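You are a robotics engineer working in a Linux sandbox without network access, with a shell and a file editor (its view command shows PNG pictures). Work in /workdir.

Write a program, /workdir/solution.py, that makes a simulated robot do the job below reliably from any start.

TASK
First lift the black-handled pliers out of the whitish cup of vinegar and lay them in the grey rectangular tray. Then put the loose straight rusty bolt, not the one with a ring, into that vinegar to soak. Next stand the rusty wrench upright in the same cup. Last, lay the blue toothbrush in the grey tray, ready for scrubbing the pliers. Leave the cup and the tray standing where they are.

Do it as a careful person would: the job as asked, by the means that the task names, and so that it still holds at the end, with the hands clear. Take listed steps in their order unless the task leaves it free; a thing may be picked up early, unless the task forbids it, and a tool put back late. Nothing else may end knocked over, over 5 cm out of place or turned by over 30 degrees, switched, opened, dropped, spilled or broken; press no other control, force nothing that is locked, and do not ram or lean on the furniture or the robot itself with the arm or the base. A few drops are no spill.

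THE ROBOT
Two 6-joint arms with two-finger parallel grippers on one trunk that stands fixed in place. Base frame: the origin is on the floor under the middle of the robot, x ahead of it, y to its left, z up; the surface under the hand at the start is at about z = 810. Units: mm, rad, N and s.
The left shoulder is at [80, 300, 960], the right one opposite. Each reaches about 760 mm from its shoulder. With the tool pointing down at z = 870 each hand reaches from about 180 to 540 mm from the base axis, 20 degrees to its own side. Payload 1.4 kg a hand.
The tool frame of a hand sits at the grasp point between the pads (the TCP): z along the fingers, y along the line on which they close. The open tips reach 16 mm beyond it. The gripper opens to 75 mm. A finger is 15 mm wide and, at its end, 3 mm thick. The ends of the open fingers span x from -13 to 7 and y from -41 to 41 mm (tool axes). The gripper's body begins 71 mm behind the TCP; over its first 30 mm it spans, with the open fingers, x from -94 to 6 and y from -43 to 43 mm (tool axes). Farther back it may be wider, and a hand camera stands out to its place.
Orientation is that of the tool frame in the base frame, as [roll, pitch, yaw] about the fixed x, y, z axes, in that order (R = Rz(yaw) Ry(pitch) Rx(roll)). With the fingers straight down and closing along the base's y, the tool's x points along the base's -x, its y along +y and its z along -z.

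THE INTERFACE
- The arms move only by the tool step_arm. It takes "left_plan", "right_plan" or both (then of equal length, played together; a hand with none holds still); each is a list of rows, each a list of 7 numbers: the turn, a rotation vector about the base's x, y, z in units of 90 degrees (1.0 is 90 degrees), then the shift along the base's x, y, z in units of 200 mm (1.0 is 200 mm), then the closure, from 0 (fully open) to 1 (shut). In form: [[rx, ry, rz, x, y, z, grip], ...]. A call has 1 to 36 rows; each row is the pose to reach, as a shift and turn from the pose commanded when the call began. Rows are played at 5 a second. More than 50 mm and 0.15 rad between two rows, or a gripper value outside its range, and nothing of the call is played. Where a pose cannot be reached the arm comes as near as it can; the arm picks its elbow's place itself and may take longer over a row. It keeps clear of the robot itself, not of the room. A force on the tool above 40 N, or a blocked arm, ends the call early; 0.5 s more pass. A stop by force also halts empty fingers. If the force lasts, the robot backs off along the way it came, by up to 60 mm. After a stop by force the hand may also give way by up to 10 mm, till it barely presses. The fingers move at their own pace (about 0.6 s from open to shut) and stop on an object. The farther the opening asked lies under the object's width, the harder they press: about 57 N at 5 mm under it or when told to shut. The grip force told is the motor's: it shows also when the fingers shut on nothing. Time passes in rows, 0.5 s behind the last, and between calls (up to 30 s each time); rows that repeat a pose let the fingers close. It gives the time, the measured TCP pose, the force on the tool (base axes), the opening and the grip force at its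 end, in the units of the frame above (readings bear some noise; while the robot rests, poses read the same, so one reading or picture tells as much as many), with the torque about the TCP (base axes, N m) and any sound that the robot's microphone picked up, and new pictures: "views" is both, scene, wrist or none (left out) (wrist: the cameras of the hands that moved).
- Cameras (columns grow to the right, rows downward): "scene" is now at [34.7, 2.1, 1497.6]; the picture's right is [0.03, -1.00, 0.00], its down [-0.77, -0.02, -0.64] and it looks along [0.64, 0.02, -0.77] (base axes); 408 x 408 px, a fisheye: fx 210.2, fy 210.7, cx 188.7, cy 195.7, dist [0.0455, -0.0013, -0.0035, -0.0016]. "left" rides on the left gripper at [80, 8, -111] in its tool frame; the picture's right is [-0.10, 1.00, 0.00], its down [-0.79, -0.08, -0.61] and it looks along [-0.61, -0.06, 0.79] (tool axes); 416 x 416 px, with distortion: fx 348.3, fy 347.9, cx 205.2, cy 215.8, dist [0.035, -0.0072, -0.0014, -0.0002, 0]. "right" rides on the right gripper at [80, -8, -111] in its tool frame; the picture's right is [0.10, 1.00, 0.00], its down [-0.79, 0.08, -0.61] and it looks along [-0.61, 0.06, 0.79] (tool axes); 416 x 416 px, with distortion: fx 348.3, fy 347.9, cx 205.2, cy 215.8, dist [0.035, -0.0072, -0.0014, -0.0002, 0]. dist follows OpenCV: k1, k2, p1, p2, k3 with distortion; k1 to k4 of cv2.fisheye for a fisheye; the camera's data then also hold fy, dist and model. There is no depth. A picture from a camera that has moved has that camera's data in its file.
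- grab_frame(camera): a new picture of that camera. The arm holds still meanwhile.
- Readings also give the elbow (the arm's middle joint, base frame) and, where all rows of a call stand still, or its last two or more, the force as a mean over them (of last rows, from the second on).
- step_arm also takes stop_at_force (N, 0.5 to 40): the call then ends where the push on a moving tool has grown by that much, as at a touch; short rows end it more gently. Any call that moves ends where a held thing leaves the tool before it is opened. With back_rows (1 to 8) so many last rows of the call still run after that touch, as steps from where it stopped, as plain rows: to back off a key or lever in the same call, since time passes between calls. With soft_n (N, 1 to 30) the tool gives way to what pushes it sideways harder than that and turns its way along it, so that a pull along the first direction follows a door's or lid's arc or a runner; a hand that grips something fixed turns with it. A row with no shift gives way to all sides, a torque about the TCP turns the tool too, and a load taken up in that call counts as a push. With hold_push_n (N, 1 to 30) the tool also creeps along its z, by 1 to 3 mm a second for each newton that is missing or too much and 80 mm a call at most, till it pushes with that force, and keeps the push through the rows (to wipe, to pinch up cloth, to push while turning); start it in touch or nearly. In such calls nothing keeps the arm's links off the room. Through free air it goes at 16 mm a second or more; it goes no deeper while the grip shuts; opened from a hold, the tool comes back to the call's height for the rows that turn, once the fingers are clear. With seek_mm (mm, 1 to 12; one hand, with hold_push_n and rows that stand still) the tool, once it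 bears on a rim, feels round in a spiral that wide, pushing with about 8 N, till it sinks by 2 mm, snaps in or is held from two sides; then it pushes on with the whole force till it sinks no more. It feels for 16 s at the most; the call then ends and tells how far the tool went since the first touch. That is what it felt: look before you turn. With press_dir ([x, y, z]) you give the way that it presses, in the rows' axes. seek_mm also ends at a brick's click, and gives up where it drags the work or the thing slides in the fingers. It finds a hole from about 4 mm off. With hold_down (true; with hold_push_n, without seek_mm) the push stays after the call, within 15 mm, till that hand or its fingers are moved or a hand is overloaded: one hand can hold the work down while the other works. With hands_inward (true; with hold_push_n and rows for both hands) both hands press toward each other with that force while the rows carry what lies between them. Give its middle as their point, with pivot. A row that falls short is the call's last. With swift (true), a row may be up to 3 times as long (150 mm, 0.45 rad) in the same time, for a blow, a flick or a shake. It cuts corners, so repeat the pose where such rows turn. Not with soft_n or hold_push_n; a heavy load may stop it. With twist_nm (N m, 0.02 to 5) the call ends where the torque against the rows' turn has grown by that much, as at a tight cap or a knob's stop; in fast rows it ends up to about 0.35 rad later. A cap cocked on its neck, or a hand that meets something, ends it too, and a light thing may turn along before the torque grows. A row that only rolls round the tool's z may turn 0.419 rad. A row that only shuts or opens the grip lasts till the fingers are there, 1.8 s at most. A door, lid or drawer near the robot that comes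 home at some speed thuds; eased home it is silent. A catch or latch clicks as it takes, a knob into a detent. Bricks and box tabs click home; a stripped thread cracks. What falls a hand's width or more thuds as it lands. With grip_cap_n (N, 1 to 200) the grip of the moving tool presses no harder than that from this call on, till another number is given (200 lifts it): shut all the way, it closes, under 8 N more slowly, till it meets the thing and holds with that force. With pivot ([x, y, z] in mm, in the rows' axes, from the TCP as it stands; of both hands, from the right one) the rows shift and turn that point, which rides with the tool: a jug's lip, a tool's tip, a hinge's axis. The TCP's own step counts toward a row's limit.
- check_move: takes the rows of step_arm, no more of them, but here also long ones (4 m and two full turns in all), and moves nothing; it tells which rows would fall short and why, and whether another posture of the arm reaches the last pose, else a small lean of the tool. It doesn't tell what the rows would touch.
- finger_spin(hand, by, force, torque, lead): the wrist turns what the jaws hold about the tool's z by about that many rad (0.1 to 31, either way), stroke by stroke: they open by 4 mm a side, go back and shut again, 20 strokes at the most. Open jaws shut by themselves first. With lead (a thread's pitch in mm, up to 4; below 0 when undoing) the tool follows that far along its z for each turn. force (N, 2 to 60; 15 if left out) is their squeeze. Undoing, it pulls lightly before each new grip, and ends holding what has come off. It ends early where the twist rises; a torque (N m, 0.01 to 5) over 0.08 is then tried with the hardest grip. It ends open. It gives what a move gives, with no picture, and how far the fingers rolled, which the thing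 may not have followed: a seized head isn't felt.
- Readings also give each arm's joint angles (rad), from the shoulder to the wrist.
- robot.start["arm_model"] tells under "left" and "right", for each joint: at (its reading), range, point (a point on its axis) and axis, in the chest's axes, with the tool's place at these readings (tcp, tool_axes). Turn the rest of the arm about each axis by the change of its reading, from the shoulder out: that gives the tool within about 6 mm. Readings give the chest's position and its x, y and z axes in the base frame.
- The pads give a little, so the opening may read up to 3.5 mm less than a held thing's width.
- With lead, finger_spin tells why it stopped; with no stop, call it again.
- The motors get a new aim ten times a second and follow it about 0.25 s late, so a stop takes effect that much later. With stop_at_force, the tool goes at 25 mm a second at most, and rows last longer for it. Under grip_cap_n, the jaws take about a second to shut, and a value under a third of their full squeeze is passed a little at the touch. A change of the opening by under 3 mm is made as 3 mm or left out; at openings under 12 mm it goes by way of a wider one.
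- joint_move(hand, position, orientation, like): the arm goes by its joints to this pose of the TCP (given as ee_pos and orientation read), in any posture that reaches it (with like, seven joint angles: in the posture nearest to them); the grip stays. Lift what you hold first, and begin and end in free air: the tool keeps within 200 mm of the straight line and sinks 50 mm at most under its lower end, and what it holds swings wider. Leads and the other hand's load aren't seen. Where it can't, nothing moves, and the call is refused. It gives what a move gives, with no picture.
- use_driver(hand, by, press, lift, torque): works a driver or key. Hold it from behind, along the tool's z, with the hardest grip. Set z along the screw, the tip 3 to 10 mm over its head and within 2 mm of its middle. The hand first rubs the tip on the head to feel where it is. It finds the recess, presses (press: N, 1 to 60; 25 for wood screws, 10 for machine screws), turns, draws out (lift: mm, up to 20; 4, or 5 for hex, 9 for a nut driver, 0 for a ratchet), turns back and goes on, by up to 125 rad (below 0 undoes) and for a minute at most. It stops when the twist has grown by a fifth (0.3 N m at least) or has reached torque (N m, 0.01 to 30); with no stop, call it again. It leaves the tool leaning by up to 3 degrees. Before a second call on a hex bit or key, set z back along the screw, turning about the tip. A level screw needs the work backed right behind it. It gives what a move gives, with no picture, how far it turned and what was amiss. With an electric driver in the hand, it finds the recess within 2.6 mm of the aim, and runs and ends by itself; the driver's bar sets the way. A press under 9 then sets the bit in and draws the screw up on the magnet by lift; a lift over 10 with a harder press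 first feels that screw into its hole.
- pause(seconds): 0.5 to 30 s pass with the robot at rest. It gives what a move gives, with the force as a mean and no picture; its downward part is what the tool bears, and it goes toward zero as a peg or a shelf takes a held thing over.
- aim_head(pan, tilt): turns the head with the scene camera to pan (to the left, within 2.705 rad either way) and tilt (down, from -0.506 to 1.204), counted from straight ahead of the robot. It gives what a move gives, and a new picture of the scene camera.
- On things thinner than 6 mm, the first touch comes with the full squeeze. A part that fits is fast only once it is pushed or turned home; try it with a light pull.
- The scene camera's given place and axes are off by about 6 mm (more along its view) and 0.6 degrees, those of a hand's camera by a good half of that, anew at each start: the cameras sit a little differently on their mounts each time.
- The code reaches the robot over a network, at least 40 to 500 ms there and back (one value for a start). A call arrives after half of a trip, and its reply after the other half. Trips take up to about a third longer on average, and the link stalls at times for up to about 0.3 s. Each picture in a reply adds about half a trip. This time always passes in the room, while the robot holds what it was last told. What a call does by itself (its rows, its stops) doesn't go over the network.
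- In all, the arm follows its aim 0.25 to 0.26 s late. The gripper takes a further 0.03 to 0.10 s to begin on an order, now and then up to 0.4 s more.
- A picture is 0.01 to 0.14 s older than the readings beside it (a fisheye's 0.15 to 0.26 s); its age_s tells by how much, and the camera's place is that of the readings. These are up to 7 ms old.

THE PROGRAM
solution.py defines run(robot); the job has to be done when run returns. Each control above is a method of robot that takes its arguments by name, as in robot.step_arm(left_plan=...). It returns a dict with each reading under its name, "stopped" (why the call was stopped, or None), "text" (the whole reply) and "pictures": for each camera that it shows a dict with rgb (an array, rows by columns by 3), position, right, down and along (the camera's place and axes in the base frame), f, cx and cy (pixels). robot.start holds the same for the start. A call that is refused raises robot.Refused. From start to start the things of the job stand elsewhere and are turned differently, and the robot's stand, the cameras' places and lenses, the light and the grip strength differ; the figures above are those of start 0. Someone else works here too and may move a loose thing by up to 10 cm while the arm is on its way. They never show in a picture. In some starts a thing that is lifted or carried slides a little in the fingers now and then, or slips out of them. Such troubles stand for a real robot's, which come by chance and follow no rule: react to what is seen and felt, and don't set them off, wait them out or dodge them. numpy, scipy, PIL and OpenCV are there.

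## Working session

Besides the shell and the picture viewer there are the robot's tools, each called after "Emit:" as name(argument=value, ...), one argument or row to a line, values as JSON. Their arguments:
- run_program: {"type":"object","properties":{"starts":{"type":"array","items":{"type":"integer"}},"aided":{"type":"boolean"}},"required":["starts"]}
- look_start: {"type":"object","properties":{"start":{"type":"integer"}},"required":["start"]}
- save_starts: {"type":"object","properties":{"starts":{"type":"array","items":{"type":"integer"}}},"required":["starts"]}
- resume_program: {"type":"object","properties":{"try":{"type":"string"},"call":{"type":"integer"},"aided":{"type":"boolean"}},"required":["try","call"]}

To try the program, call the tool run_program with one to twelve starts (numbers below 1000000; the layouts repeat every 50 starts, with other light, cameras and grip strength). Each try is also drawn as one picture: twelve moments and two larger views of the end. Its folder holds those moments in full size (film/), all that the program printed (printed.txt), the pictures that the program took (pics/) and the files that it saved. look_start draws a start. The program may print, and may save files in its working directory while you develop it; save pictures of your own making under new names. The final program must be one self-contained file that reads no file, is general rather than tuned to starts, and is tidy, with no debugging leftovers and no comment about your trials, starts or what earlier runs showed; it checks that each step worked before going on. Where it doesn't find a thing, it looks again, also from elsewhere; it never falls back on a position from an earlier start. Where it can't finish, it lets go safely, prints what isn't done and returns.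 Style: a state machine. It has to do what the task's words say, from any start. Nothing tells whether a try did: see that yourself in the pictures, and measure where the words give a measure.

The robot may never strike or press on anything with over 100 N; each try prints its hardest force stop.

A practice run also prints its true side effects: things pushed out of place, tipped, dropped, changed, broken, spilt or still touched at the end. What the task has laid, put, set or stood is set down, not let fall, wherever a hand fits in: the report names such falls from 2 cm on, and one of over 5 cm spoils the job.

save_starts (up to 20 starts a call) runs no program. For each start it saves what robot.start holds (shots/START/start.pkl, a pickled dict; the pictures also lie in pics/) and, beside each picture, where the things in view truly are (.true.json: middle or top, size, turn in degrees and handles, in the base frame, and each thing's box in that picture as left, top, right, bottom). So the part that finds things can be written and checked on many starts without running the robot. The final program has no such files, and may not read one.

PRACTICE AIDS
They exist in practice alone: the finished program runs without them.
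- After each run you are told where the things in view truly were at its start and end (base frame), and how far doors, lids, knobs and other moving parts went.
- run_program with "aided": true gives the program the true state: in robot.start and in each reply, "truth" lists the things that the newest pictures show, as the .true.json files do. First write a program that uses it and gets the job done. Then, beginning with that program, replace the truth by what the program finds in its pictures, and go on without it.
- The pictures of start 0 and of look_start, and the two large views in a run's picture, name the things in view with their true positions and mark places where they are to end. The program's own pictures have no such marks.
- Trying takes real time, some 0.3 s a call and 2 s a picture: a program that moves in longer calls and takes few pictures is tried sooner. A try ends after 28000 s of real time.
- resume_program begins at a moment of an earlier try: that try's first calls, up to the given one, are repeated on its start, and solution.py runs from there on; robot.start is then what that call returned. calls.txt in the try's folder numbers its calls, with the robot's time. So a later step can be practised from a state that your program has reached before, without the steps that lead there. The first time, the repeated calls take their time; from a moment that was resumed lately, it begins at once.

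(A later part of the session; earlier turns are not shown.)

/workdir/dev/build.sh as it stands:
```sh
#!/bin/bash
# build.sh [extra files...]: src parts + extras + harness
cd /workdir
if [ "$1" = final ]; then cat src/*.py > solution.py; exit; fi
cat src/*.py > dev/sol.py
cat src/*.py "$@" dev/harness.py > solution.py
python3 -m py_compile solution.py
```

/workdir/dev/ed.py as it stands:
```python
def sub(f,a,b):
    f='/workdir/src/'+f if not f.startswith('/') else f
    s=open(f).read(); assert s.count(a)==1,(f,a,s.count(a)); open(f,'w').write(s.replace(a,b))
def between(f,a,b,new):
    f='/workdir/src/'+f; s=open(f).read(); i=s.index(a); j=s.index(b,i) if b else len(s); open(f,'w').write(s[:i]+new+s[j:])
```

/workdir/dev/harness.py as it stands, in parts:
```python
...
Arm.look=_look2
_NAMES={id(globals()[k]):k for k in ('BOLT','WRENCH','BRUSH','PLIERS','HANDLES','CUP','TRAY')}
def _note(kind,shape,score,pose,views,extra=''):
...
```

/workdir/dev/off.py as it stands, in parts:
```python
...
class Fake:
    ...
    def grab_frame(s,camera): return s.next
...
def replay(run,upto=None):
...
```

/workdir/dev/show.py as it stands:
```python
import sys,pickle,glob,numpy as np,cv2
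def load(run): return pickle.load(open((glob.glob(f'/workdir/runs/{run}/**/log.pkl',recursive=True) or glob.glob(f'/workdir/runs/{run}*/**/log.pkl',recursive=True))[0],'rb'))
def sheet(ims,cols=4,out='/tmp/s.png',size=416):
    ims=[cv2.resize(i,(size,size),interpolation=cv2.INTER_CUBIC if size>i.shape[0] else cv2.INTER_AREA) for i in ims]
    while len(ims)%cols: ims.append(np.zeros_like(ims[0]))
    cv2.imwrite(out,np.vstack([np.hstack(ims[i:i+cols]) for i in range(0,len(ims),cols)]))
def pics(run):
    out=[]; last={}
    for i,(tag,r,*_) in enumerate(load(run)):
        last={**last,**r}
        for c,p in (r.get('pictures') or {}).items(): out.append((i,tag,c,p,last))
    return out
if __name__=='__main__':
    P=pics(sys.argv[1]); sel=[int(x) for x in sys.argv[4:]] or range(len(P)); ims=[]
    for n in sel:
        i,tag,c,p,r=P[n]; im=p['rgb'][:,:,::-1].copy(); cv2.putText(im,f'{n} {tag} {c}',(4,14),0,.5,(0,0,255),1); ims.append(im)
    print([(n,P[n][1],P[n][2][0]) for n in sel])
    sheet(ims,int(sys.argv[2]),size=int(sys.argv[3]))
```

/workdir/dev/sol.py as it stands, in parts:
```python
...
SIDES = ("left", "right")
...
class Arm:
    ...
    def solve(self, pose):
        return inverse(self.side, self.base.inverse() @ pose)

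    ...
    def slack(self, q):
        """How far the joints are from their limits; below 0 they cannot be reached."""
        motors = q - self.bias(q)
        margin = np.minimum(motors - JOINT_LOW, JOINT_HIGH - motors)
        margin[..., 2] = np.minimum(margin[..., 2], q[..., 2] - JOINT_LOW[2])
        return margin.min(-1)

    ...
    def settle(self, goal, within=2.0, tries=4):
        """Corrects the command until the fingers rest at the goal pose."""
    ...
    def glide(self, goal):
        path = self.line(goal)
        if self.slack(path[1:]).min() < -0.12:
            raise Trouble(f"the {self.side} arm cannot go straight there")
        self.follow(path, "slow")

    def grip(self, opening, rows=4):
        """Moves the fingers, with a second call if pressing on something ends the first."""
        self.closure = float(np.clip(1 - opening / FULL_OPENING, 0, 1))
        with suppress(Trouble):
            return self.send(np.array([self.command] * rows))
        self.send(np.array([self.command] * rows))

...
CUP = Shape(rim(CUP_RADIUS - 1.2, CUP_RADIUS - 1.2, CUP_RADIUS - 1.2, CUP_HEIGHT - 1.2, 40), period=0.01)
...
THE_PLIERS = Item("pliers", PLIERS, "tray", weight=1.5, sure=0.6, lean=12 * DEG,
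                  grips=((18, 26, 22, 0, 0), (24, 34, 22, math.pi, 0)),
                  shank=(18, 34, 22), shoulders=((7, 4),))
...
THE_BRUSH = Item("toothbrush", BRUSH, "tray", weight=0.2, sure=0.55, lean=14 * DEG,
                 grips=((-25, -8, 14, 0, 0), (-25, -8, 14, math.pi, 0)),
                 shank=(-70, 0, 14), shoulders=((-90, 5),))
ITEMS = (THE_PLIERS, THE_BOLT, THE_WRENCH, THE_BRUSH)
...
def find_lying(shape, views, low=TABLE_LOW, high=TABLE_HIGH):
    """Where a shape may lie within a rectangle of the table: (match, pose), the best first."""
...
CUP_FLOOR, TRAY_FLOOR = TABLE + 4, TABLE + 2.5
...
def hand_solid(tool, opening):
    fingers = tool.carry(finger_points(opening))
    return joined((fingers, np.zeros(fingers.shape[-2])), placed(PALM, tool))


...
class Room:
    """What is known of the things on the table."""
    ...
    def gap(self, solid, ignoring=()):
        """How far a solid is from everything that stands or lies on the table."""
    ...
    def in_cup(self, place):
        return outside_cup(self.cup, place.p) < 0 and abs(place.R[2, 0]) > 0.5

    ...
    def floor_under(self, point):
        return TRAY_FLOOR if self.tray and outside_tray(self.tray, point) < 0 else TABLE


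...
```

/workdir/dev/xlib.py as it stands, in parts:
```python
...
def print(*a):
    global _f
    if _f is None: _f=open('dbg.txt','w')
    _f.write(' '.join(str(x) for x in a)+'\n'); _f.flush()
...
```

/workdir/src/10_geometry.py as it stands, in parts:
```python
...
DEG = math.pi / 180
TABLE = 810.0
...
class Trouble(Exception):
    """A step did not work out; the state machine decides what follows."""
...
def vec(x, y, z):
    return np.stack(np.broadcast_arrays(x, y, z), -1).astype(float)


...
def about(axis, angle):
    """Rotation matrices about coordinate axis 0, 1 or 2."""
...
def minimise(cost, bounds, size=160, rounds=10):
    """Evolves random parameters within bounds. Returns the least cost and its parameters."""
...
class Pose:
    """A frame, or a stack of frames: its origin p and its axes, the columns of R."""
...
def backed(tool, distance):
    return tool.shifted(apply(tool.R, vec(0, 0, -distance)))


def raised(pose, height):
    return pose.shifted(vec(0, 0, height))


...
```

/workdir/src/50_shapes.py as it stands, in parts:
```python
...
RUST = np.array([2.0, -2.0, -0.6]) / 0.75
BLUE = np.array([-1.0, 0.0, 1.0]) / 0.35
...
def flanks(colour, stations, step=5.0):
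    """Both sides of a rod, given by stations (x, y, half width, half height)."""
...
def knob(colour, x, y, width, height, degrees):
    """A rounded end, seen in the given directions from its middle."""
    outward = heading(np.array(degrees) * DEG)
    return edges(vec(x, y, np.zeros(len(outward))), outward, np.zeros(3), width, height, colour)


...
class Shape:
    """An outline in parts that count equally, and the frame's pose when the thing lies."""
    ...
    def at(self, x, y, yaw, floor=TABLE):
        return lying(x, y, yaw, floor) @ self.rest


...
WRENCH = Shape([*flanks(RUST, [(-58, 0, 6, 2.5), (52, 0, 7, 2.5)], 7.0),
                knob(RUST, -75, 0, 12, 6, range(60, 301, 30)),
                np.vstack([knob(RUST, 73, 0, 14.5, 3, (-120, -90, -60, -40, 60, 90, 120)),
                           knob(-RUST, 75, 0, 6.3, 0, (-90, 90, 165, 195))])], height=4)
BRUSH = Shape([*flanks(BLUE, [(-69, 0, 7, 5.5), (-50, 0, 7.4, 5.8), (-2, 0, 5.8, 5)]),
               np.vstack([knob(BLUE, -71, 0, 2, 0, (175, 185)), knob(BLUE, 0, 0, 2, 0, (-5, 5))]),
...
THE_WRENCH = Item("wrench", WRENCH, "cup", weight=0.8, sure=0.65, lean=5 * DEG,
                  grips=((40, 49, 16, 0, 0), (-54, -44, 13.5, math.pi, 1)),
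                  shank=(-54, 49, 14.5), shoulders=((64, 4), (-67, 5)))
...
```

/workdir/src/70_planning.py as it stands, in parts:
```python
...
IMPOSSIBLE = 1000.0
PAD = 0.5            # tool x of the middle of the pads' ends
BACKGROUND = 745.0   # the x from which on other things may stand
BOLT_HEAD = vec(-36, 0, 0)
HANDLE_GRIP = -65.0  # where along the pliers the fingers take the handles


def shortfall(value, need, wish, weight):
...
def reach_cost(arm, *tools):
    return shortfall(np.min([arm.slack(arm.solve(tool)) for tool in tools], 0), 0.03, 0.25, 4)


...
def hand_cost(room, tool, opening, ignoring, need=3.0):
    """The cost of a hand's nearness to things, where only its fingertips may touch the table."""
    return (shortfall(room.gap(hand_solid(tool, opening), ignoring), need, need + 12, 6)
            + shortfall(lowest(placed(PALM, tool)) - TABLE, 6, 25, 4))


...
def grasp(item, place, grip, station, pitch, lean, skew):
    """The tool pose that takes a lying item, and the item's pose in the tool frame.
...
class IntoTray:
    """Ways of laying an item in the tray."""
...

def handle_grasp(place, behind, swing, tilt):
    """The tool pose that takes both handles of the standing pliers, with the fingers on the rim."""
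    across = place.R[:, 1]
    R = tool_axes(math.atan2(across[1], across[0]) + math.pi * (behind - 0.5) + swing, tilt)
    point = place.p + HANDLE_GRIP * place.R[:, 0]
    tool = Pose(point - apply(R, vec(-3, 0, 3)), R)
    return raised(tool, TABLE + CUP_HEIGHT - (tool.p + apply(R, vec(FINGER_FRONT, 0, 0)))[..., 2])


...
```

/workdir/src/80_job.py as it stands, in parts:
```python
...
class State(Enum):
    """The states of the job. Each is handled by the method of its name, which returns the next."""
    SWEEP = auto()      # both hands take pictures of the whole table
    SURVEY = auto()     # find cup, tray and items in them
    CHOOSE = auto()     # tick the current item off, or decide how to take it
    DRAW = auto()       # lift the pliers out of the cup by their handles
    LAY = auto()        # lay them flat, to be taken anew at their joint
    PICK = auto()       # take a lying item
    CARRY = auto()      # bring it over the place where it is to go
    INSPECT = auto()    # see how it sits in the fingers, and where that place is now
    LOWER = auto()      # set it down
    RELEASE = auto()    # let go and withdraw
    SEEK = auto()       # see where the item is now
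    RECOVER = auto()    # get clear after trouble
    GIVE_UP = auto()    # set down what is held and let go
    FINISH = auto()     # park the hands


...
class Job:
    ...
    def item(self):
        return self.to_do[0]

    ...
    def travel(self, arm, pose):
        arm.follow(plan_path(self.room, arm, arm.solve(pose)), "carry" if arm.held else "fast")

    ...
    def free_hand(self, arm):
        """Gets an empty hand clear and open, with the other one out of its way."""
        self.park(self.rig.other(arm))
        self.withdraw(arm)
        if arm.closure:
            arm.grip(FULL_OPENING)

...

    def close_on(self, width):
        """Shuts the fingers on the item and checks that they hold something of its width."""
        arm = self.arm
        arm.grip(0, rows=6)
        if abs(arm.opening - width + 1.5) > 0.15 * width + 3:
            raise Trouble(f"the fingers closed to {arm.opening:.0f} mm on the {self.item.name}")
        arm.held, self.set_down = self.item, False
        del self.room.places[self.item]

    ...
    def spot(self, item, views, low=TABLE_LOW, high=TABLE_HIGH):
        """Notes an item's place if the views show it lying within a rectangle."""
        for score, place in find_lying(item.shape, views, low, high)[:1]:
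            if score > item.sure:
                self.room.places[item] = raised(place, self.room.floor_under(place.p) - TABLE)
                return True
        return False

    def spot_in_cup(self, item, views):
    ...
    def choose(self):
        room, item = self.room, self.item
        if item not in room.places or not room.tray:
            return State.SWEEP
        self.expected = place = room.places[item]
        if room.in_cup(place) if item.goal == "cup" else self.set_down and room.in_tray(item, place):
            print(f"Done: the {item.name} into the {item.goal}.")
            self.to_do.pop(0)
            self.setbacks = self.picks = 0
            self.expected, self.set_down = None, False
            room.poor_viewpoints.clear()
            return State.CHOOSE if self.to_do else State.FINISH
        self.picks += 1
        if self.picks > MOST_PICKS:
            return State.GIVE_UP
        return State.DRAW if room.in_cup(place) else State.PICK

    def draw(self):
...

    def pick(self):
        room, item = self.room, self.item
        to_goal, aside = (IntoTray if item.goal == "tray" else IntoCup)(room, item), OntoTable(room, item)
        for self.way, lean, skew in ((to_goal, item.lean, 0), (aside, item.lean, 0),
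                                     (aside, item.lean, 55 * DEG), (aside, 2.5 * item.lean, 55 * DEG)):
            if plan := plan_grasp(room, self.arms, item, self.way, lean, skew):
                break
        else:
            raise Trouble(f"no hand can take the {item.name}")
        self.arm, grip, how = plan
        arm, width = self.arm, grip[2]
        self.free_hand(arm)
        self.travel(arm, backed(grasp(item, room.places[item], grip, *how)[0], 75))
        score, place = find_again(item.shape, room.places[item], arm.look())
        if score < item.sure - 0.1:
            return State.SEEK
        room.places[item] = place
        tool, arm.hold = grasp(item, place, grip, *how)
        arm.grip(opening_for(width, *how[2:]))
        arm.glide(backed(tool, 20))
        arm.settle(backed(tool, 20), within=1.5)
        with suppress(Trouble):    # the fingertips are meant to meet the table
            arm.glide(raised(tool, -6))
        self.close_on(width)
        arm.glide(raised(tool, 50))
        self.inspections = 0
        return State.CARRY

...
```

```bash
cd /workdir/dev; python3 - <<'E'
from ed import *
sub('50_shapes.py','''BRUSH = Shape([*flanks(BLUE''','''WRENCH_ON_EDGE = Shape([*flanks(RUST, [(-58, 0, 2.5, 6), (52, 0, 2.5, 7)], 7.0),
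                        np.vstack([*flanks(RUST, [(-80, 0, 5, 9), (-70, 0, 5, 9)]),
                                   knob(RUST, -83, 0, 4, 6, (170, 180, 190))]),
                        np.vstack([*flanks(RUST, [(62, 0, 3, 11), (80, 0, 3, 14)]),
                                   knob(RUST, 83, 0, 3, 10, (-10, 10))])], height=12.5)
BRUSH = Shape([*flanks(BLUE''')
sub('70_planning.py','''def handle_grasp(place''','''def plan_topple(room, arms):
    """The best arm and tool pose at which leaning fingers, as they close, tip the wrench off its edge."""
    place, plans = room.places[THE_WRENCH], []
    flat = WRENCH.at(*place.p[:2], place.yaw, room.floor_under(place.p))
    for arm, flip, sign in itertools.product(arms, (0, math.pi), (1, -1)):
        def tool_at(station, pitch, lean):
            return grasp(THE_WRENCH, flat, (0, 0, TOPPLE_OPENING, flip, 0), station, pitch, sign * lean, 0)[0]

        def cost(station, pitch, lean):
            tool = tool_at(station, pitch, lean)
            return (reach_cost(arm, tool, backed(tool, 75)) + hand_cost(room, tool, TOPPLE_OPENING, [THE_WRENCH])
                    + (station / 30) ** 2 + (pitch / (20 * DEG)) ** 2 + ((lean - 33 * DEG) / (6 * DEG)) ** 2)

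        least, how = minimise(cost, [(-45, 40), (-30 * DEG, 40 * DEG), (22 * DEG, 42 * DEG)], size=64)
        plans.append((least, arm, tool_at(*how)))
    least, arm, tool = min(plans, key=lambda plan: plan[0])
    if least >= IMPOSSIBLE:
        raise Trouble("no hand can tip the wrench off its edge")
    return arm, tool


def handle_grasp(place''')
sub('70_planning.py','''PAD = 0.5            # tool x of the middle of the pads' ends
BACKGROUND = 745.0   # the x from which on other things may stand
BOLT_HEAD = vec(-36, 0, 0)
HANDLE_GRIP = -65.0  # where along the pliers the fingers take the handles
''','''PAD = 0.5            # tool x of the middle of the pads' ends
BACKGROUND = 745.0   # the x from which on other things may stand
BOLT_HEAD = vec(-36, 0, 0)
HANDLE_GRIP = -65.0  # where along the pliers the fingers take the handles
TOPPLE_OPENING = 36.0
''')
sub('80_job.py','''    PICK = auto() ''','''    TOPPLE = auto()     # lay the wrench flat if it has come to stand on its edge
    PICK = auto() ''')
sub('80_job.py','''        for score, place in find_lying(item.shape, views, low, high)[:1]:
            if score > item.sure:
                self.room.places[item] = raised(place, self.room.floor_under(place.p) - TABLE)
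                return True
        return False
''','''        found = find_lying(item.shape, views, low, high)
        if item is THE_WRENCH and self.item is item and self.picks:    # it may have fallen on its edge
            found += [(score, Pose(place.p, place.R @ about(0, math.pi / 2)))
                      for score, place in find_lying(WRENCH_ON_EDGE, views, low, high)]
        score, place = max(found, key=lambda result: result[0], default=(0.0, None))
        if score > item.sure:
            self.room.places[item] = raised(place, self.room.floor_under(place.p) - TABLE)
        return score > item.sure
''')
sub('80_job.py','''        return State.DRAW if room.in_cup(place) else State.PICK
''','''        if room.in_cup(place):
            return State.DRAW
        return State.PICK if place.R[2, 2] > 0.5 else State.TOPPLE
''')
sub('80_job.py','''    def pick(self):
''','''    def topple(self):
        self.arm, tool = plan_topple(self.room, self.arms)
        arm = self.arm
        self.free_hand(arm)
        self.travel(arm, backed(tool, 75))
        arm.grip(TOPPLE_OPENING)
        self.approach(tool, 2)
        arm.grip(0, rows=6)
        arm.grip(TOPPLE_OPENING)
        arm.glide(backed(tool, 75))
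        return State.SEEK

    def pick(self):
''')
sub('80_job.py','''        arm.glide(backed(tool, 20))
        arm.settle(backed(tool, 20), within=1.5)
        with suppress(Trouble):    # the fingertips are meant to meet the table
            arm.glide(raised(tool, -6))
''','''        self.approach(tool, 6)
''')
sub('80_job.py','''    def close_on(self, width):''','''    def approach(self, tool, press):
        """Brings the open fingers down around a lying item."""
        self.arm.glide(backed(tool, 20))
        self.arm.settle(backed(tool, 20), within=1.5)
        with suppress(Trouble):    # the fingertips are meant to meet the table
            self.arm.glide(raised(tool, -press))

    def close_on(self, width):''')
E
grep -n "yaw" ../src/10_geometry.py; sed -i "s/'BOLT','WRENCH','BRUSH'/'BOLT','WRENCH','WRENCH_ON_EDGE','BRUSH'/" harness.py; sed -n 118,132p ../runs/026_start27/calls.txt | cut -c1-150; grep -n "call 12[0-9]\|call 11[0-9]" ../runs/026_start27/dbg.txt
```

```text
129:    def yaw(self):
133:def lying(x, y, yaw, z=TABLE):
134:    return Pose(vec(x, y, z), about(2, yaw))
151:# The joints are: swivel, shoulder, elbow, wrist pitch, wrist yaw, roll. The trunk limits the swivel.
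118 310.4 s step_arm
119 311.4 s step_arm
120 312.9 s step_arm
121 315.1 s step_arm
122 317.1 s step_arm
123 319.8 s step_arm
124 320.6 s step_arm
125 322.3 s step_arm
126 326.7 s step_arm
127 328.5 s step_arm
128 331.3 s step_arm
129 331.4 s grab_frame
130 333.8 s step_arm
131 333.9 s grab_frame
132 337.2 s step_arm
67:CHOOSE bolt call 112 pic 26 t=292
68:CHOOSE wrench call 112 pic 26 t=292
69:PICK wrench call 112 pic 26 t=292
75:CARRY wrench call 123 pic 27 t=317
78:RECOVER wrench call 124 pic 27 t=320
79:SEEK wrench call 126 pic 27 t=322
```

```bash
cd /workdir/dev; python3 - <<'E'
from ed import *
sub('80_job.py','if item is THE_WRENCH and self.item is item and self.picks:','if item is THE_WRENCH and self.picks:')
E
grep -n "cup\|tray" ../runs/026_start27/dbg.txt | head -0; grep "lying CUP" ../runs/026_start27/dbg.txt | head -2; grep "again CUP" ../runs/026_start27/dbg.txt | head -3
cat > inject3.py <<'E'

# ---- dev: resume with the wrench as the next item
_init=Job.__init__
def _init2(self,robot):
    r=robot.start
    for s in SIDES:
        r=robot.joint_move(hand=s,position=r[f"{s}_ee_pos"],orientation=r[f"{s}_orientation"],like=r[f"{s}_joint angles"])
    r=robot.step_arm(left_plan=[[0]*7]*5,right_plan=[[0]*7]*5,views='wrist')
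    r['pictures']={s:robot.grab_frame(camera=s)['pictures'][s] for s in SIDES}
    robot.start=r; robot.log[0]=('start',r,{},None)
    _init(self,robot)
    self.to_do=[THE_WRENCH,THE_BRUSH]; self.picks=1
    self.room.cup=CUP.at(*CUPXY,0)
Job.__init__=_init2
E
OMP_NUM_THREADS=1 python3 - <<'E'
from off import *
rig,V,T=replay('026_start27',upto=130)
for k,t in T.items(): print(k,t['centre'])
E
```

```text
   #0 lying CUP 0.68 [ 672.7 -251.4  810. ] yaw 15 next [0.57, 0.22]
   #9 lying CUP 0.63 [447.1  59.6 810. ] yaw -12 next [0.27, 0.21]
   #8 again CUP 0.60 [447.   59.5 810. ] yaw 7 moved [1.1 3.2 0. ] 2.5
   #24 again CUP 0.77 [443.9  57.6 810. ] yaw -4 moved [-3.8 -0.1  0. ] -9.5
long-nose pliers [530.0, -166.0, 819.0]
soaking tray [501.0, -159.0, 832.0]
coach bolt [470.0, 56.0, 852.0]
fish print cup [462.0, 60.0, 877.0]
old wrench [349.0, 209.0, 822.0]
blue toothbrush [350.0, -457.0, 818.0]
eye bolt [501.0, 350.0, 814.0]
hinge [514.0, 476.0, 813.0]
pliers handle [503.0, -170.0, 819.0]
rinse cup [691.0, -250.0, 877.0]
plain cup [681.0, 400.0, 877.0]
dial [711.0, 540.0, 858.0]
kitchen timer [711.0, 540.0, 827.0]Traceback (most recent call last):
  File "<stdin>", line 3, in <module>
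KeyError: 'centre'
```

```bash
cd /workdir/dev; echo "CUPXY=(455,60)" >> inject3.py; ./build.sh dev/inject3.py; echo built
```

```text
built
```

Emit:
resume_program(
  try="026_start27",
  call=127,
  aided=true,
)

```text
start 27: the program ran to its end; ended at 559 s after 102 calls; force stops 0; side effects: none; picture: runs/027_start27/film.png
truly, at the start (base frame, mm): long-nose pliers middle [472.0, 54.0, 889.0], turned -155.0 degrees; soaking tray middle [501.0, -159.0, 832.0], turned 97.0 degrees; coach bolt middle [312.0, -214.0, 821.0], turned -163.0 degrees; fish print cup middle [461.0, 60.0, 877.0], turned -90.0 degrees; old wrench middle [348.0, 153.0, 814.0], turned 114.0 degrees; blue toothbrush middle [350.0, -457.0, 818.0], turned -81.0 degrees; eye bolt middle [501.0, 350.0, 814.0], turned -60.0 degrees; hinge middle [514.0, 476.0, 813.0], turned -15.0 degrees; pliers handle middle [463.0, 78.0, 893.0], turned to -0.0 degrees (shut 0.0, open 42.0); rinse cup middle [691.0, -250.0, 877.0], turned -60.0 degrees; plain cup middle [681.0, 400.0, 877.0], turned -90.0 degrees
truly, at the end (base frame, mm): long-nose pliers middle [530.0, -166.0, 819.0], turned -71.0 degrees; soaking tray middle [501.0, -159.0, 832.0], turned 97.0 degrees; fish print cup middle [462.0, 59.0, 877.0], turned -90.0 degrees; old wrench middle [471.0, 51.0, 891.0], turned 124.0 degrees; blue toothbrush middle [509.0, -155.0, 829.0], turned 103.0 degrees; hinge middle [514.0, 476.0, 813.0], turned -15.0 degrees; eye bolt middle [501.0, 350.0, 814.0], turned -60.0 degrees; green toothbrush middle [590.0, -600.0, 818.0], turned -70.0 degrees
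truly, parts that move: pliers handle turns from 0 (shut) to 42 (open) degrees: -0 at the start, -0 to -0 on the way, 0 at the end; dial turns from 0 (shut) to 355 (open) degrees: 0 at the start, 0 to 0 on the way, 0 at the end
Done: the wrench into the cup.
Done: the toothbrush into the tray.
```

```bash
cd /workdir; ls runs | tail -3; cut -c1-150 runs/027_start27/dbg.txt | head -60
```

```text
026_start76
026_start78
027_start27
SWEEP wrench call 6 pic 0 t=332
   mismatch 0.79
SURVEY wrench call 41 pic 16 t=400
   #0 lying CUP 0.67 [ 672.9 -250.5  810. ] yaw 8 next [0.61, 0.23]
   #1 lying TRAY 0.63 [ 486.1 -161.4  810. ] yaw 97 next [0.38, 0.34]
   #2 lying WRENCH 0.62 [341.4 212.2 814. ] yaw 140 next [0.49, 0.43]
   #3 lying WRENCH_ON_EDGE 0.66 [336.9 206.3 822.5] yaw 143 next [0.39, 0.38]
   #4 lying BRUSH 0.72 [ 335.4 -462.3  816. ] yaw -82 next [0.69, 0.34]
   cpu 8
CHOOSE wrench call 41 pic 16 t=400
TOPPLE wrench call 41 pic 16 t=400
   settle [ 0.3  0.3 -1.1] -> [ 0.3  0.3 -1.1] 0
   closed to 3.4
SEEK wrench call 48 pic 16 t=429
   #5 lying WRENCH 0.90 [331.2 200.4 814. ] yaw 143 next [0.28, 0.25]
   #6 lying WRENCH_ON_EDGE 0.57 [329.5 201.  822.5] yaw -42 next [0.37, 0.28]
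CHOOSE wrench call 51 pic 17 t=433
PICK wrench call 51 pic 17 t=433
   grasp IntoCup ('left', 1, array([-52.7,  14.3,   0.5,   0. ]))
   #7 again WRENCH 0.85 [332.9 199.2 814. ] yaw 142 moved [ 1.7 -1.2  0. ] -0.7
   settle [-2.6  2.2 -0.6] -> [ 2.4 -2.   2.3] 4
   closed to 12.3
CARRY wrench call 62 pic 18 t=450
   settle [ 0.5  0.8 -1. ] -> [ 0.5  0.8 -1. ] 0
INSPECT wrench call 63 pic 18 t=456
   #8 held WRENCH 0.75 [ 472.5   45.3 1048.1] yaw 146 slid [-1.3  2.7 -2. ] pitch -0 chg 5
   #9 again CUP 0.73 [444.6  58.1 810. ] yaw 28 moved [-1.7  1.4  0. ] 19.2
   #10 lying CUP 0.76 [444.7  58.1 810. ] yaw 1 next [0.31, 0.24]
   #11 shifted CUP 0.73 [444.7  58.1 810. ] yaw 1 
LOWER wrench call 65 pic 19 t=460
   settle [ 1.8 -1.7 22.6] -> [ 3.2 -2.4 20.1] 2
RELEASE wrench call 70 pic 19 t=469
SEEK wrench call 73 pic 19 t=475
   #12 incup WRENCH 0.77 [456.8  54.3 882.2] yaw -62 tilt 28
CHOOSE wrench call 79 pic 21 t=498
CHOOSE toothbrush call 79 pic 21 t=498
PICK toothbrush call 79 pic 21 t=498
   grasp IntoTray ('right', 0, array([-23.1,  -0.7,   0.1,   0. ]))
   #13 again BRUSH 0.86 [ 336.  -457.5  816. ] yaw -81 moved [0.6 4.8 0. ] 0.4
   settle [-0.1 -0.5 -0.5] -> [-0.1 -0.5 -0.5] 0
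   closed to 13.2
CARRY toothbrush call 86 pic 22 t=513
   settle [-0.2 -1.3  0.9] -> [-0.2 -1.3  0.9] 0
INSPECT toothbrush call 88 pic 22 t=524
   #14 held BRUSH 0.63 [ 492.4 -159.9  892.7] yaw 105 slid [ 0.1 -0.6  1.6] pitch 1 chg 3
   #15 again TRAY 0.72 [ 488.1 -160.5  810. ] yaw 98 moved [2.  0.8 0. ] 0.2
   #16 lying TRAY 0.69 [ 488.1 -160.5  810. ] yaw 98 next [0.44, 0.34]
   #17 shifted TRAY 0.72 [ 488.1 -160.5  810. ] yaw 98 
LOWER toothbrush call 90 pic 23 t=530
   settle [-0.3  0.4 13. ] -> [ 0.4 -0.7 10.3] 2
RELEASE toothbrush call 94 pic 23 t=536
SEEK toothbrush call 97 pic 23 t=542
   #18 lying BRUSH 0.78 [ 495.3 -148.9  816. ] yaw 105 next [0.76, 0.37]
   #19 again TRAY 0.63 [ 486.3 -159.8  810. ] yaw 97 moved [-0.6  0.5  0. ] -0.7
   #20 lying TRAY 0.63 [ 486.2 -159.8  810. ] yaw 97 next [0.49, 0.36]
   #21 shifted TRAY 0.63 [ 486.2 -159.8  810. ] yaw 97 
CHOOSE toothbrush call 102 pic 24 t=553
FINISH  call 102 pic 24 t=553
```

View /workdir/runs/027_start27/film.png

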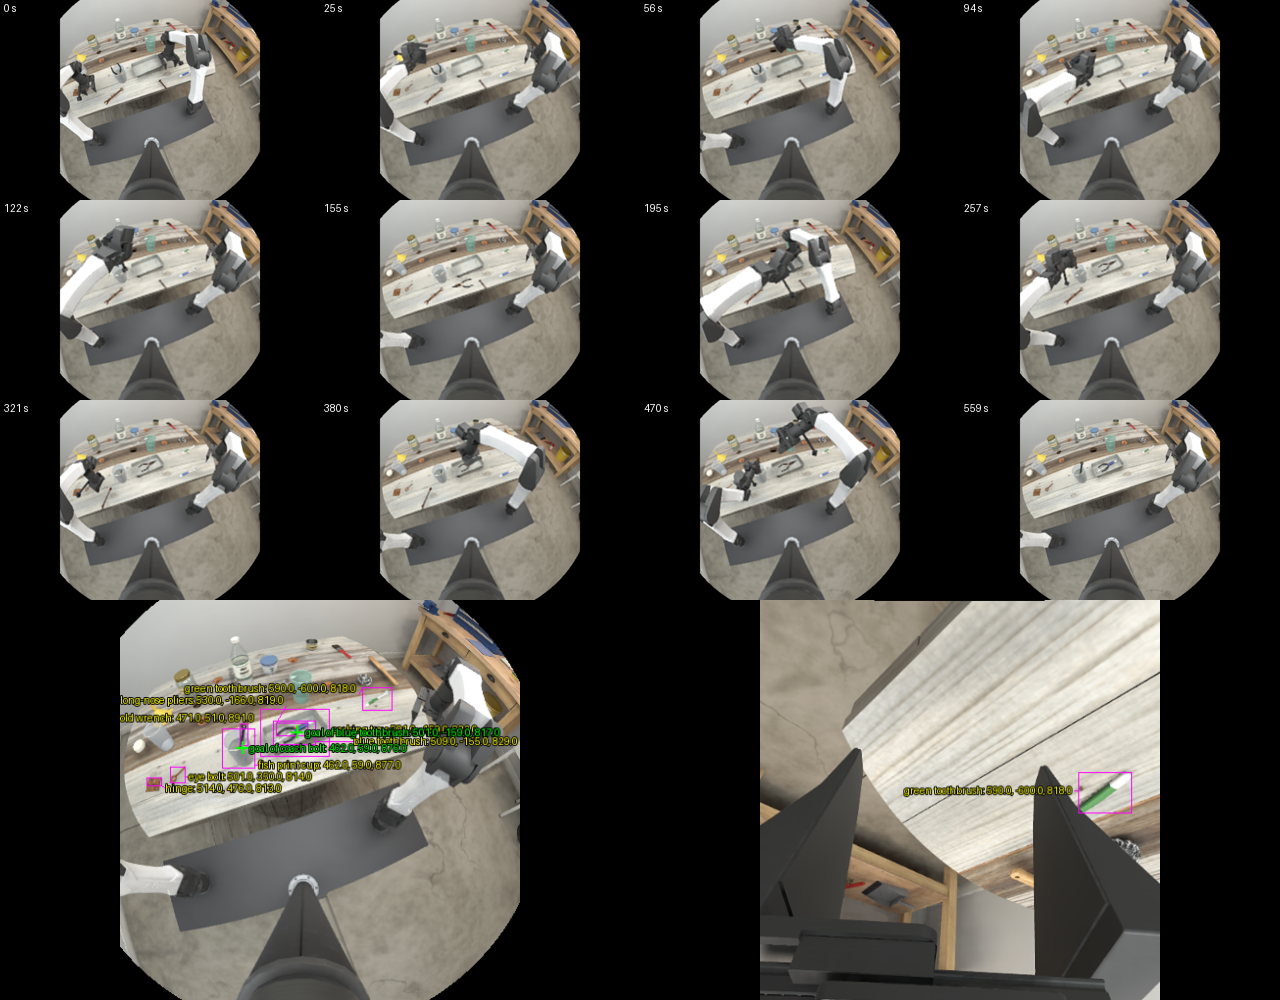

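```bash
cd /workdir; dev/build.sh; awk 'length>120{print FILENAME": "FNR}' src/*.py; cat dev/rep.py
```

```text
# rep.py RUNPREFIX: compact report of runs
import sys,glob,re,pickle,numpy as np
for d in sorted(glob.glob(f'/workdir/runs/{sys.argv[1]}_start*'),key=lambda d:int(d.split('start')[1])):
    D=open(d+'/dbg.txt').read(); seq=''; 
    code=dict(SWEEP='W',SURVEY='',CHOOSE='',DRAW='D',LAY='Y',PICK='P',CARRY='c',INSPECT='',LOWER='l',RELEASE='',SEEK='s',RECOVER='!',GIVE_UP='G',FINISH='F'); last=None
    for m in re.finditer(r'^([A-Z_]+) (\w*)',D,re.M):
        if m[2]!=last: seq+=' '; last=m[2]
        seq+=code.get(m[1],'')
    sc=lambda k:' '.join(x[1:] for x in re.findall(k+r' (-?\d\.\d\d)',D))
    T={}
    try:
        for tag,r,k,st in pickle.load(open(d+'/log.pkl','rb')):
            for x in r.get('truth') or []: T[x['name']]=x
    except Exception as e: pass
    g=lambda n,k:T.get(n,{}).get(k)
    print(d.split('start')[1],seq,'| held',sc(r'held \w+'),'| incup',sc(r'incup \w+'),'| wr',g('old wrench','tilt'),g('old wrench','foot_top_z'),'bolt',g('coach bolt','foot_top_z'),'br',g('blue toothbrush','foot_top_z'))
    if 'Traceback' in D: print(D[D.index('Traceback'):][-600:])
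```

Emit:
run_program(
  starts=[127,104,111,115,122,133],
  aided=true,
)

```text
start 127: the program ran to its end; ended at 628 s after 211 calls; force stops 0; side effects: none; picture: runs/028_start127/film.png
truly, at the start (base frame, mm): long-nose pliers middle [472.0, 54.0, 889.0], turned -155.0 degrees; soaking tray middle [501.0, -159.0, 832.0], turned 97.0 degrees; coach bolt middle [312.0, -214.0, 821.0], turned -163.0 degrees; fish print cup middle [461.0, 60.0, 877.0], turned -90.0 degrees; old wrench middle [348.0, 153.0, 814.0], turned 114.0 degrees; blue toothbrush middle [350.0, -457.0, 818.0], turned -81.0 degrees; eye bolt middle [501.0, 350.0, 814.0], turned -60.0 degrees; hinge middle [514.0, 476.0, 813.0], turned -15.0 degrees; pliers handle middle [463.0, 78.0, 893.0], turned to -0.0 degrees (shut 0.0, open 42.0); rinse cup middle [691.0, -250.0, 877.0], turned -60.0 degrees; plain cup middle [681.0, 400.0, 877.0], turned -90.0 degrees; spoon middle [831.0, -190.0, 819.0], turned -82.0 degrees
truly, at the end (base frame, mm): long-nose pliers middle [530.0, -165.0, 819.0], turned -76.0 degrees; soaking tray middle [502.0, -159.0, 832.0], turned 98.0 degrees; fish print cup middle [462.0, 59.0, 877.0], turned -91.0 degrees; old wrench middle [482.0, 79.0, 899.0], turned 33.0 degrees; blue toothbrush middle [477.0, -168.0, 822.0], turned 106.0 degrees; hinge middle [514.0, 476.0, 813.0], turned -15.0 degrees; eye bolt middle [500.0, 351.0, 814.0], turned -60.0 degrees; green toothbrush middle [590.0, -600.0, 818.0], turned -70.0 degrees
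truly, parts that move: pliers handle turns from 0 (shut) to 42 (open) degrees: -0 at the start, -0 to -0 on the way, -0 at the end; dial turns from 0 (shut) to 355 (open) degrees: 0 at the start, 0 to 0 on the way, 0 at the end
Done: the pliers into the tray.
Done: the bolt into the cup.
Trouble in PICK: the fingers closed to 0 mm on the wrench.
Trouble in CARRY: the left arm stopped in row 25 (left hand): the held thing left the tool; the commanded pose is now the measured one.
Done: the wrench into the cup.
Done: the toothbrush into the tray.

start 104: the program ran to its end; ended at 468 s after 181 calls; force stops 0; side effects: none; picture: runs/028_start104/film.png
truly, at the start (base frame, mm): long-nose pliers middle [627.0, 154.0, 889.0], turned -155.0 degrees; soaking tray middle [645.0, -172.0, 832.0], turned 78.0 degrees; coach bolt middle [414.0, 90.0, 822.0], turned 41.0 degrees; fish print cup middle [616.0, 160.0, 877.0], turned -90.0 degrees; old wrench middle [405.0, 301.0, 814.0], turned -83.0 degrees; blue toothbrush middle [426.0, -134.0, 818.0], turned 114.0 degrees; pliers handle middle [618.0, 178.0, 893.0], turned to -0.0 degrees (shut 0.0, open 42.0); green toothbrush middle [590.0, -500.0, 818.0], turned -70.0 degrees
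truly, at the end (base frame, mm): long-nose pliers middle [672.0, -197.0, 819.0], turned -103.0 degrees; soaking tray middle [645.0, -172.0, 832.0], turned 78.0 degrees; fish print cup middle [616.0, 160.0, 877.0], turned -90.0 degrees; old wrench middle [583.0, 152.0, 899.0], turned -5.0 degrees; blue toothbrush middle [629.0, -179.0, 822.0], turned 86.0 degrees; green toothbrush middle [590.0, -500.0, 818.0], turned -70.0 degrees
truly, parts that move: pliers handle turns from 0 (shut) to 42 (open) degrees: -0 at the start, -0 to -0 on the way, -0 at the end
Done: the pliers into the tray.
Done: the bolt into the cup.
Trouble in PICK: the left arm stopped in row 5 (left hand): the held thing left the tool; the commanded pose is now the measured one.
Done: the wrench into the cup.
Done: the toothbrush into the tray.

start 111: the program ran to its end; ended at 516 s after 185 calls; force stops 0; side effects: none; picture: runs/028_start111/film.png
truly, at the start (base frame, mm): long-nose pliers middle [591.0, 98.0, 889.0], turned -155.0 degrees; soaking tray middle [645.0, -85.0, 832.0], turned 93.0 degrees; coach bolt middle [443.0, -134.0, 822.0], turned 175.0 degrees; fish print cup middle [580.0, 104.0, 877.0], turned -90.0 degrees; old wrench middle [367.0, 134.0, 814.0], turned 159.0 degrees; blue toothbrush middle [441.0, -404.0, 818.0], turned 94.0 degrees; pliers handle middle [582.0, 122.0, 893.0], turned to -0.0 degrees (shut 0.0, open 42.0); hinge middle [633.0, 520.0, 813.0], turned -15.0 degrees; green toothbrush middle [590.0, -600.0, 818.0], turned -70.0 degrees; rinse cup middle [810.0, -206.0, 877.0], turned -60.0 degrees; plain cup middle [800.0, 444.0, 877.0], turned -90.0 degrees
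truly, at the end (base frame, mm): long-nose pliers middle [681.0, -103.0, 819.0], turned -86.0 degrees; soaking tray middle [644.0, -85.0, 832.0], turned 93.0 degrees; fish print cup middle [580.0, 104.0, 877.0], turned -90.0 degrees; old wrench middle [575.0, 76.0, 898.0], turned 95.0 degrees; blue toothbrush middle [634.0, -92.0, 822.0], turned 107.0 degrees; green toothbrush middle [590.0, -600.0, 818.0], turned -70.0 degrees; hinge middle [633.0, 520.0, 813.0], turned -15.0 degrees; eye bolt middle [620.0, 394.0, 814.0], turned -60.0 degrees
truly, parts that move: pliers handle turns from 0 (shut) to 42 (open) degrees: -0 at the start, -0 to -0 on the way, -0 at the end
Done: the pliers into the tray.
Done: the bolt into the cup.
Done: the wrench into the cup.
Done: the toothbrush into the tray.

start 115: the program ran to its end; ended at 444 s after 161 calls; force stops 0; side effects: blue toothbrush was let fall 2 cm into its place; picture: runs/028_start115/film.png
truly, at the start (base frame, mm): long-nose pliers middle [655.0, 154.0, 889.0], turned -155.0 degrees; soaking tray middle [721.0, -43.0, 832.0], turned 86.0 degrees; coach bolt middle [415.0, -73.0, 822.0], turned 161.0 degrees; fish print cup middle [644.0, 160.0, 877.0], turned -90.0 degrees; old wrench middle [516.0, 338.0, 814.0], turned -52.0 degrees; blue toothbrush middle [431.0, -241.0, 818.0], turned -134.0 degrees; green toothbrush middle [590.0, -500.0, 818.0], turned -70.0 degrees; dry leaf scrap middle [727.0, 275.0, 811.0], turned -90.0 degrees
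truly, at the end (base frame, mm): long-nose pliers middle [748.0, -73.0, 819.0], turned -94.0 degrees; soaking tray middle [720.0, -43.0, 832.0], turned 85.0 degrees; fish print cup middle [646.0, 160.0, 877.0], turned -94.0 degrees; old wrench middle [678.0, 154.0, 899.0], turned -178.0 degrees; blue toothbrush middle [696.0, -49.0, 822.0], turned 97.0 degrees; green toothbrush middle [590.0, -500.0, 818.0], turned -70.0 degrees
truly, parts that move: pliers handle turns from 0 (shut) to 42 (open) degrees: -0 at the start, -0 to -0 on the way, 0 at the end
Done: the pliers into the tray.
Done: the bolt into the cup.
Done: the wrench into the cup.
Done: the toothbrush into the tray.

start 122: the program ran to its end; ended at 445 s after 165 calls; force stops 0; side effects: none; picture: runs/028_start122/film.png
truly, at the start (base frame, mm): long-nose pliers middle [495.0, 104.0, 889.0], turned -155.0 degrees; soaking tray middle [505.0, -205.0, 832.0], turned -97.0 degrees; coach bolt middle [335.0, -102.0, 822.0], turned 156.0 degrees; fish print cup middle [484.0, 110.0, 877.0], turned -90.0 degrees; old wrench middle [348.0, 73.0, 814.0], turned -65.0 degrees; blue toothbrush middle [386.0, -317.0, 818.0], turned -97.0 degrees; eye bolt middle [524.0, 400.0, 814.0], turned -60.0 degrees; pliers handle middle [486.0, 128.0, 893.0], turned to -0.0 degrees (shut 0.0, open 42.0); hinge middle [537.0, 526.0, 813.0], turned -15.0 degrees; green toothbrush middle [590.0, -550.0, 818.0], turned -70.0 degrees; rinse cup middle [714.0, -200.0, 877.0], turned -60.0 degrees
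truly, at the end (base frame, mm): long-nose pliers middle [532.0, -225.0, 819.0], turned -89.0 degrees; soaking tray middle [505.0, -205.0, 832.0], turned -97.0 degrees; fish print cup middle [482.0, 112.0, 877.0], turned -91.0 degrees; old wrench middle [449.0, 103.0, 900.0], turned -147.0 degrees; blue toothbrush middle [482.0, -209.0, 822.0], turned 92.0 degrees; hinge middle [537.0, 526.0, 813.0], turned -15.0 degrees; eye bolt middle [524.0, 400.0, 814.0], turned -60.0 degrees; green toothbrush middle [590.0, -550.0, 818.0], turned -70.0 degrees; pliers handle middle [506.0, -221.0, 819.0], turned to -0.0 degrees (shut 0.0, open 42.0)
truly, parts that move: pliers handle turns from 0 (shut) to 42 (open) degrees: -0 at the start, -0 to -0 on the way, -0 at the end; dial turns from 0 (shut) to 355 (open) degrees: 0 at the start, 0 to 0 on the way, 0 at the end
Done: the pliers into the tray.
Done: the bolt into the cup.
Done: the wrench into the cup.
Done: the toothbrush into the tray.

start 133: the program ran to its end; ended at 487 s after 160 calls; force stops 0; side effects: none; picture: runs/028_start133/film.png
truly, at the start (base frame, mm): long-nose pliers middle [676.0, 104.0, 889.0], turned -155.0 degrees; soaking tray middle [642.0, -77.0, 832.0], turned 173.0 degrees; coach bolt middle [448.0, 23.0, 822.0], turned 164.0 degrees; fish print cup middle [665.0, 110.0, 877.0], turned -90.0 degrees; old wrench middle [457.0, 194.0, 814.0], turned 65.0 degrees; soak cup top [665.0, 110.0, 814.0], turned -90.0 degrees; blue toothbrush middle [512.0, -330.0, 818.0], turned -54.0 degrees; green toothbrush middle [590.0, -550.0, 818.0], turned -70.0 degrees; pliers handle middle [667.0, 128.0, 893.0], turned to -0.0 degrees (shut 0.0, open 42.0);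 eye bolt middle [705.0, 400.0, 814.0], turned -60.0 degrees
truly, at the end (base frame, mm): long-nose pliers middle [625.0, -39.0, 819.0], turned -8.0 degrees; soaking tray middle [642.0, -72.0, 832.0], turned 172.0 degrees; fish print cup middle [664.0, 110.0, 877.0], turned -89.0 degrees; old wrench middle [677.0, 103.0, 892.0], turned 171.0 degrees; soak cup top [664.0, 110.0, 814.0], turned -89.0 degrees; blue toothbrush middle [627.0, -88.0, 822.0], turned 7.0 degrees; green toothbrush middle [590.0, -550.0, 818.0], turned -70.0 degrees
truly, parts that move: pliers handle turns from 0 (shut) to 42 (open) degrees: -0 at the start, -0 to -0 on the way, -0 at the end
Done: the pliers into the tray.
Done: the bolt into the cup.
Done: the wrench into the cup.
Done: the toothbrush into the tray.
```

```bash
cd /workdir; python3 dev/rep.py 028; grep -n "toothbrush" -A7 runs/028_start115/dbg.txt | cut -c1-150 | sed -n 1,45p
```

```text
104  WDYsPcls Pcls P!sPccls Pcls F | held .71 .79 .74 .75 .62 | incup .65 .70 | wr 100 [812.0, 986.0] bolt [809.0, 896.0] br [813.0, 832.0]
111  WDYsPccls PclsPcls Pccls Pcls F | held .63 .64 .83 .84 .69 .79 .64 | incup .63 .73 | wr 85 [810.0, 986.0] bolt [809.0, 892.0] br [814.0, 831.0]
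115  WDYsPcls Pcls Pcls Pccls F | held .69 .86 .72 .48 .50 | incup .68 .77 | wr 79 [812.0, 985.0] bolt [807.0, 897.0] br [814.0, 831.0]
122  WDYsPcls Pccls Pccls Pcls F | held .78 .82 .85 .76 .63 .73 | incup .60 .72 | wr 98 [812.0, 987.0] bolt [809.0, 896.0] br [813.0, 832.0]
127  WDYsPcls Pcls P!sPc!sPcls Pcls F | held .76 .84 .69 .65 | incup .54 .18 .12 .14 .77 | wr 98 [812.0, 987.0] bolt [809.0, 887.0] br [814.0, 831.0]
133  WDYsPcls PsPccls Pcls Pcls F | held .81 .85 .86 .65 .65 | incup .70 .77 | wr 66 [810.0, 974.0] bolt [808.0, 893.0] br [813.0, 832.0]
87:CHOOSE toothbrush call 135 pic 30 t=378
88:PICK toothbrush call 135 pic 30 t=378
89-   grasp IntoTray ('right', 1, array([-10.7,  -2.3,   1. ,   0. ]))
90-   #33 again BRUSH 0.81 [ 426.1 -241.1  816. ] yaw -134 moved [-0.7 -1.9  0. ] 0.9
91-   settle [-0.3  0.4 -0.7] -> [-0.3  0.4 -0.7] 0
92-   closed to 12.2
93:CARRY toothbrush call 142 pic 31 t=393
94-   settle [1.8 1.2 2.5] -> [ 0.6  0.3 -2.5] 2
95:INSPECT toothbrush call 145 pic 31 t=405
96-   #34 held BRUSH 0.48 [699.6 -60.3 911.4] yaw 96 slid [-8.6 -0.   2.6] pitch 1 chg 10
97-   #35 again TRAY 0.67 [713.5 -44.2 810. ] yaw 85 moved [-3.3  0.9  0. ] -0.5
98-   #36 lying TRAY 0.69 [713.2 -44.4 810. ] yaw 85 next [0.31, 0.21]
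99-   #37 shifted TRAY 0.67 [713.2 -44.4 810. ] yaw 85 
100:CARRY toothbrush call 147 pic 32 t=410
101-   settle [0.9 0.6 0.4] -> [0.9 0.6 0.4] 0
102:INSPECT toothbrush call 148 pic 32 t=413
103-   #38 held BRUSH 0.50 [697.  -55.4 921.3] yaw 96 slid [-0.5  0.  -0.5] pitch 3 chg 5
104-   #39 again TRAY 0.67 [713.8 -44.  810. ] yaw 85 moved [-2.   0.8  0. ] 0.2
105-   #40 lying TRAY 0.69 [714.1 -44.1 810. ] yaw 85 next [0.45, 0.38]
106-   #41 shifted TRAY 0.67 [714.1 -44.1 810. ] yaw 85 
107:LOWER toothbrush call 149 pic 33 t=413
108-   settle [-0.4  0.5  4.4] -> [ 0.1  1.2 -0.4] 2
109:RELEASE toothbrush call 153 pic 33 t=419
110:SEEK toothbrush call 156 pic 33 t=426
111-   #42 lying BRUSH 0.78 [691.7 -42.7 816. ] yaw 99 next [0.77, 0.35]
112-   #43 again TRAY 0.83 [714.7 -39.7 810. ] yaw 86 moved [-0.6  4.7  0. ] 0.0
113-   #44 lying TRAY 0.71 [714.7 -39.2 810. ] yaw 86 next [0.48, 0.42]
114-   #45 shifted TRAY 0.82 [714.7 -39.2 810. ] yaw 86 
115:CHOOSE toothbrush call 161 pic 34 t=439
116-FINISH  call 161 pic 34 t=439
```

```bash
cd /workdir/dev; cat > t_rel.py <<'E'
from off import *
run,n=sys.argv[1],int(sys.argv[2]); L=load(run); rig,V,T=replay(run,upto=n+1); st=L[n][3]; R=st['room']
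room=Room(); room.cup=Pose(*R['cup']); room.tray=Pose(*R['tray']); room.other_cups=[Pose(*c) for c in R['others']]
for i in ITEMS:
    if i.name in R['places']: room.places[i]=Pose(*R['places'][i.name])
side=[s for s in SIDES if st[s]['held']][0]; arm=rig.arms[side]; arm.held=[i for i in ITEMS if i.name==st[side]['held']][0]; arm.hold=Pose(*st[side]['hold'])
way=IntoTray(room,arm.held); print('target thing z',(Pose(*R['target'])@arm.hold).p, 'hold',arm.hold.p)
np.set_printoptions(precision=2)
for w in (0,0,0.5,1,2,4):
    def cost(*h):
        z=(way.tool(arm,arm.hold,*h)@arm.hold).p[...,2]-TRAY_FLOOR-arm.held.shape.rest.p[2]
        return way.cost(arm,arm.hold,arm.opening,*h)+w*np.maximum(z-8,0)
    c,h=minimise(cost,way.bounds,rounds=16); t=way.tool(arm,arm.hold,*h)
    print(w,round(c,1),h,(t@arm.hold).p,'slack %.2f gap %.1f'%(arm.slack(arm.solve(t)),room.gap(hand_solid(t,arm.opening+10),[THE_PLIERS,arm.held])))
E
OMP_NUM_THREADS=1 python3 t_rel.py 028_start115 149; sed -n '/^def minimise/,/^$/p' ../src/10_geometry.py
```

```text
target thing z [696.2 -55.4 845.6] hold [ 2.6 -0.  13.4]
0 29.9 [-15.53  23.09   1.92   0.31   0.74   0.2   12.  ] [690.99 -58.02 847.1 ] slack 0.41 gap 3.0
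0 21.3 [-11.84  18.54   0.54   0.11  -0.64  -0.19  12.  ] [695.82 -54.7  847.05] slack 0.14 gap 8.4
0.5 31.2 [-10.5   20.17   0.35   0.06  -0.62  -0.15  11.55] [694.29 -53.24 843.76] slack 0.10 gap 5.3
1 36.8 [-14.98  17.6    0.     0.12  -0.63  -0.2    4.24] [696.5  -57.91 840.38] slack 0.16 gap 3.3
2 46.0 [-11.31  10.29   0.48   0.11  -0.66  -0.17   2.82] [704.08 -54.83 836.19] slack 0.15 gap 3.2
4 67.7 [-11.6   -9.67   0.    -0.04  -0.79  -0.02  10.42] [723.95 -56.69 834.82] slack 0.10 gap 3.5
def minimise(cost, bounds, size=160, rounds=10):
    """Evolves random parameters within bounds. Returns the least cost and its parameters."""
    low, high = np.array(bounds, float).T
    trials = RANDOM.uniform(low, high, (4 * size, len(low)))
    costs = cost(*trials.T)
    for _ in range(rounds):
        best = np.argsort(costs)[:size // 8]
        a, b, c = trials[RANDOM.choice(best, (3, size))]
        new = np.clip(a + 0.6 * (b - c) + RANDOM.normal(0, 0.015, a.shape) * (high - low), low, high)
        trials, costs = np.vstack([trials[best], new]), np.r_[costs[best], cost(*new.T)]
    return costs.min(), trials[costs.argmin()]
```

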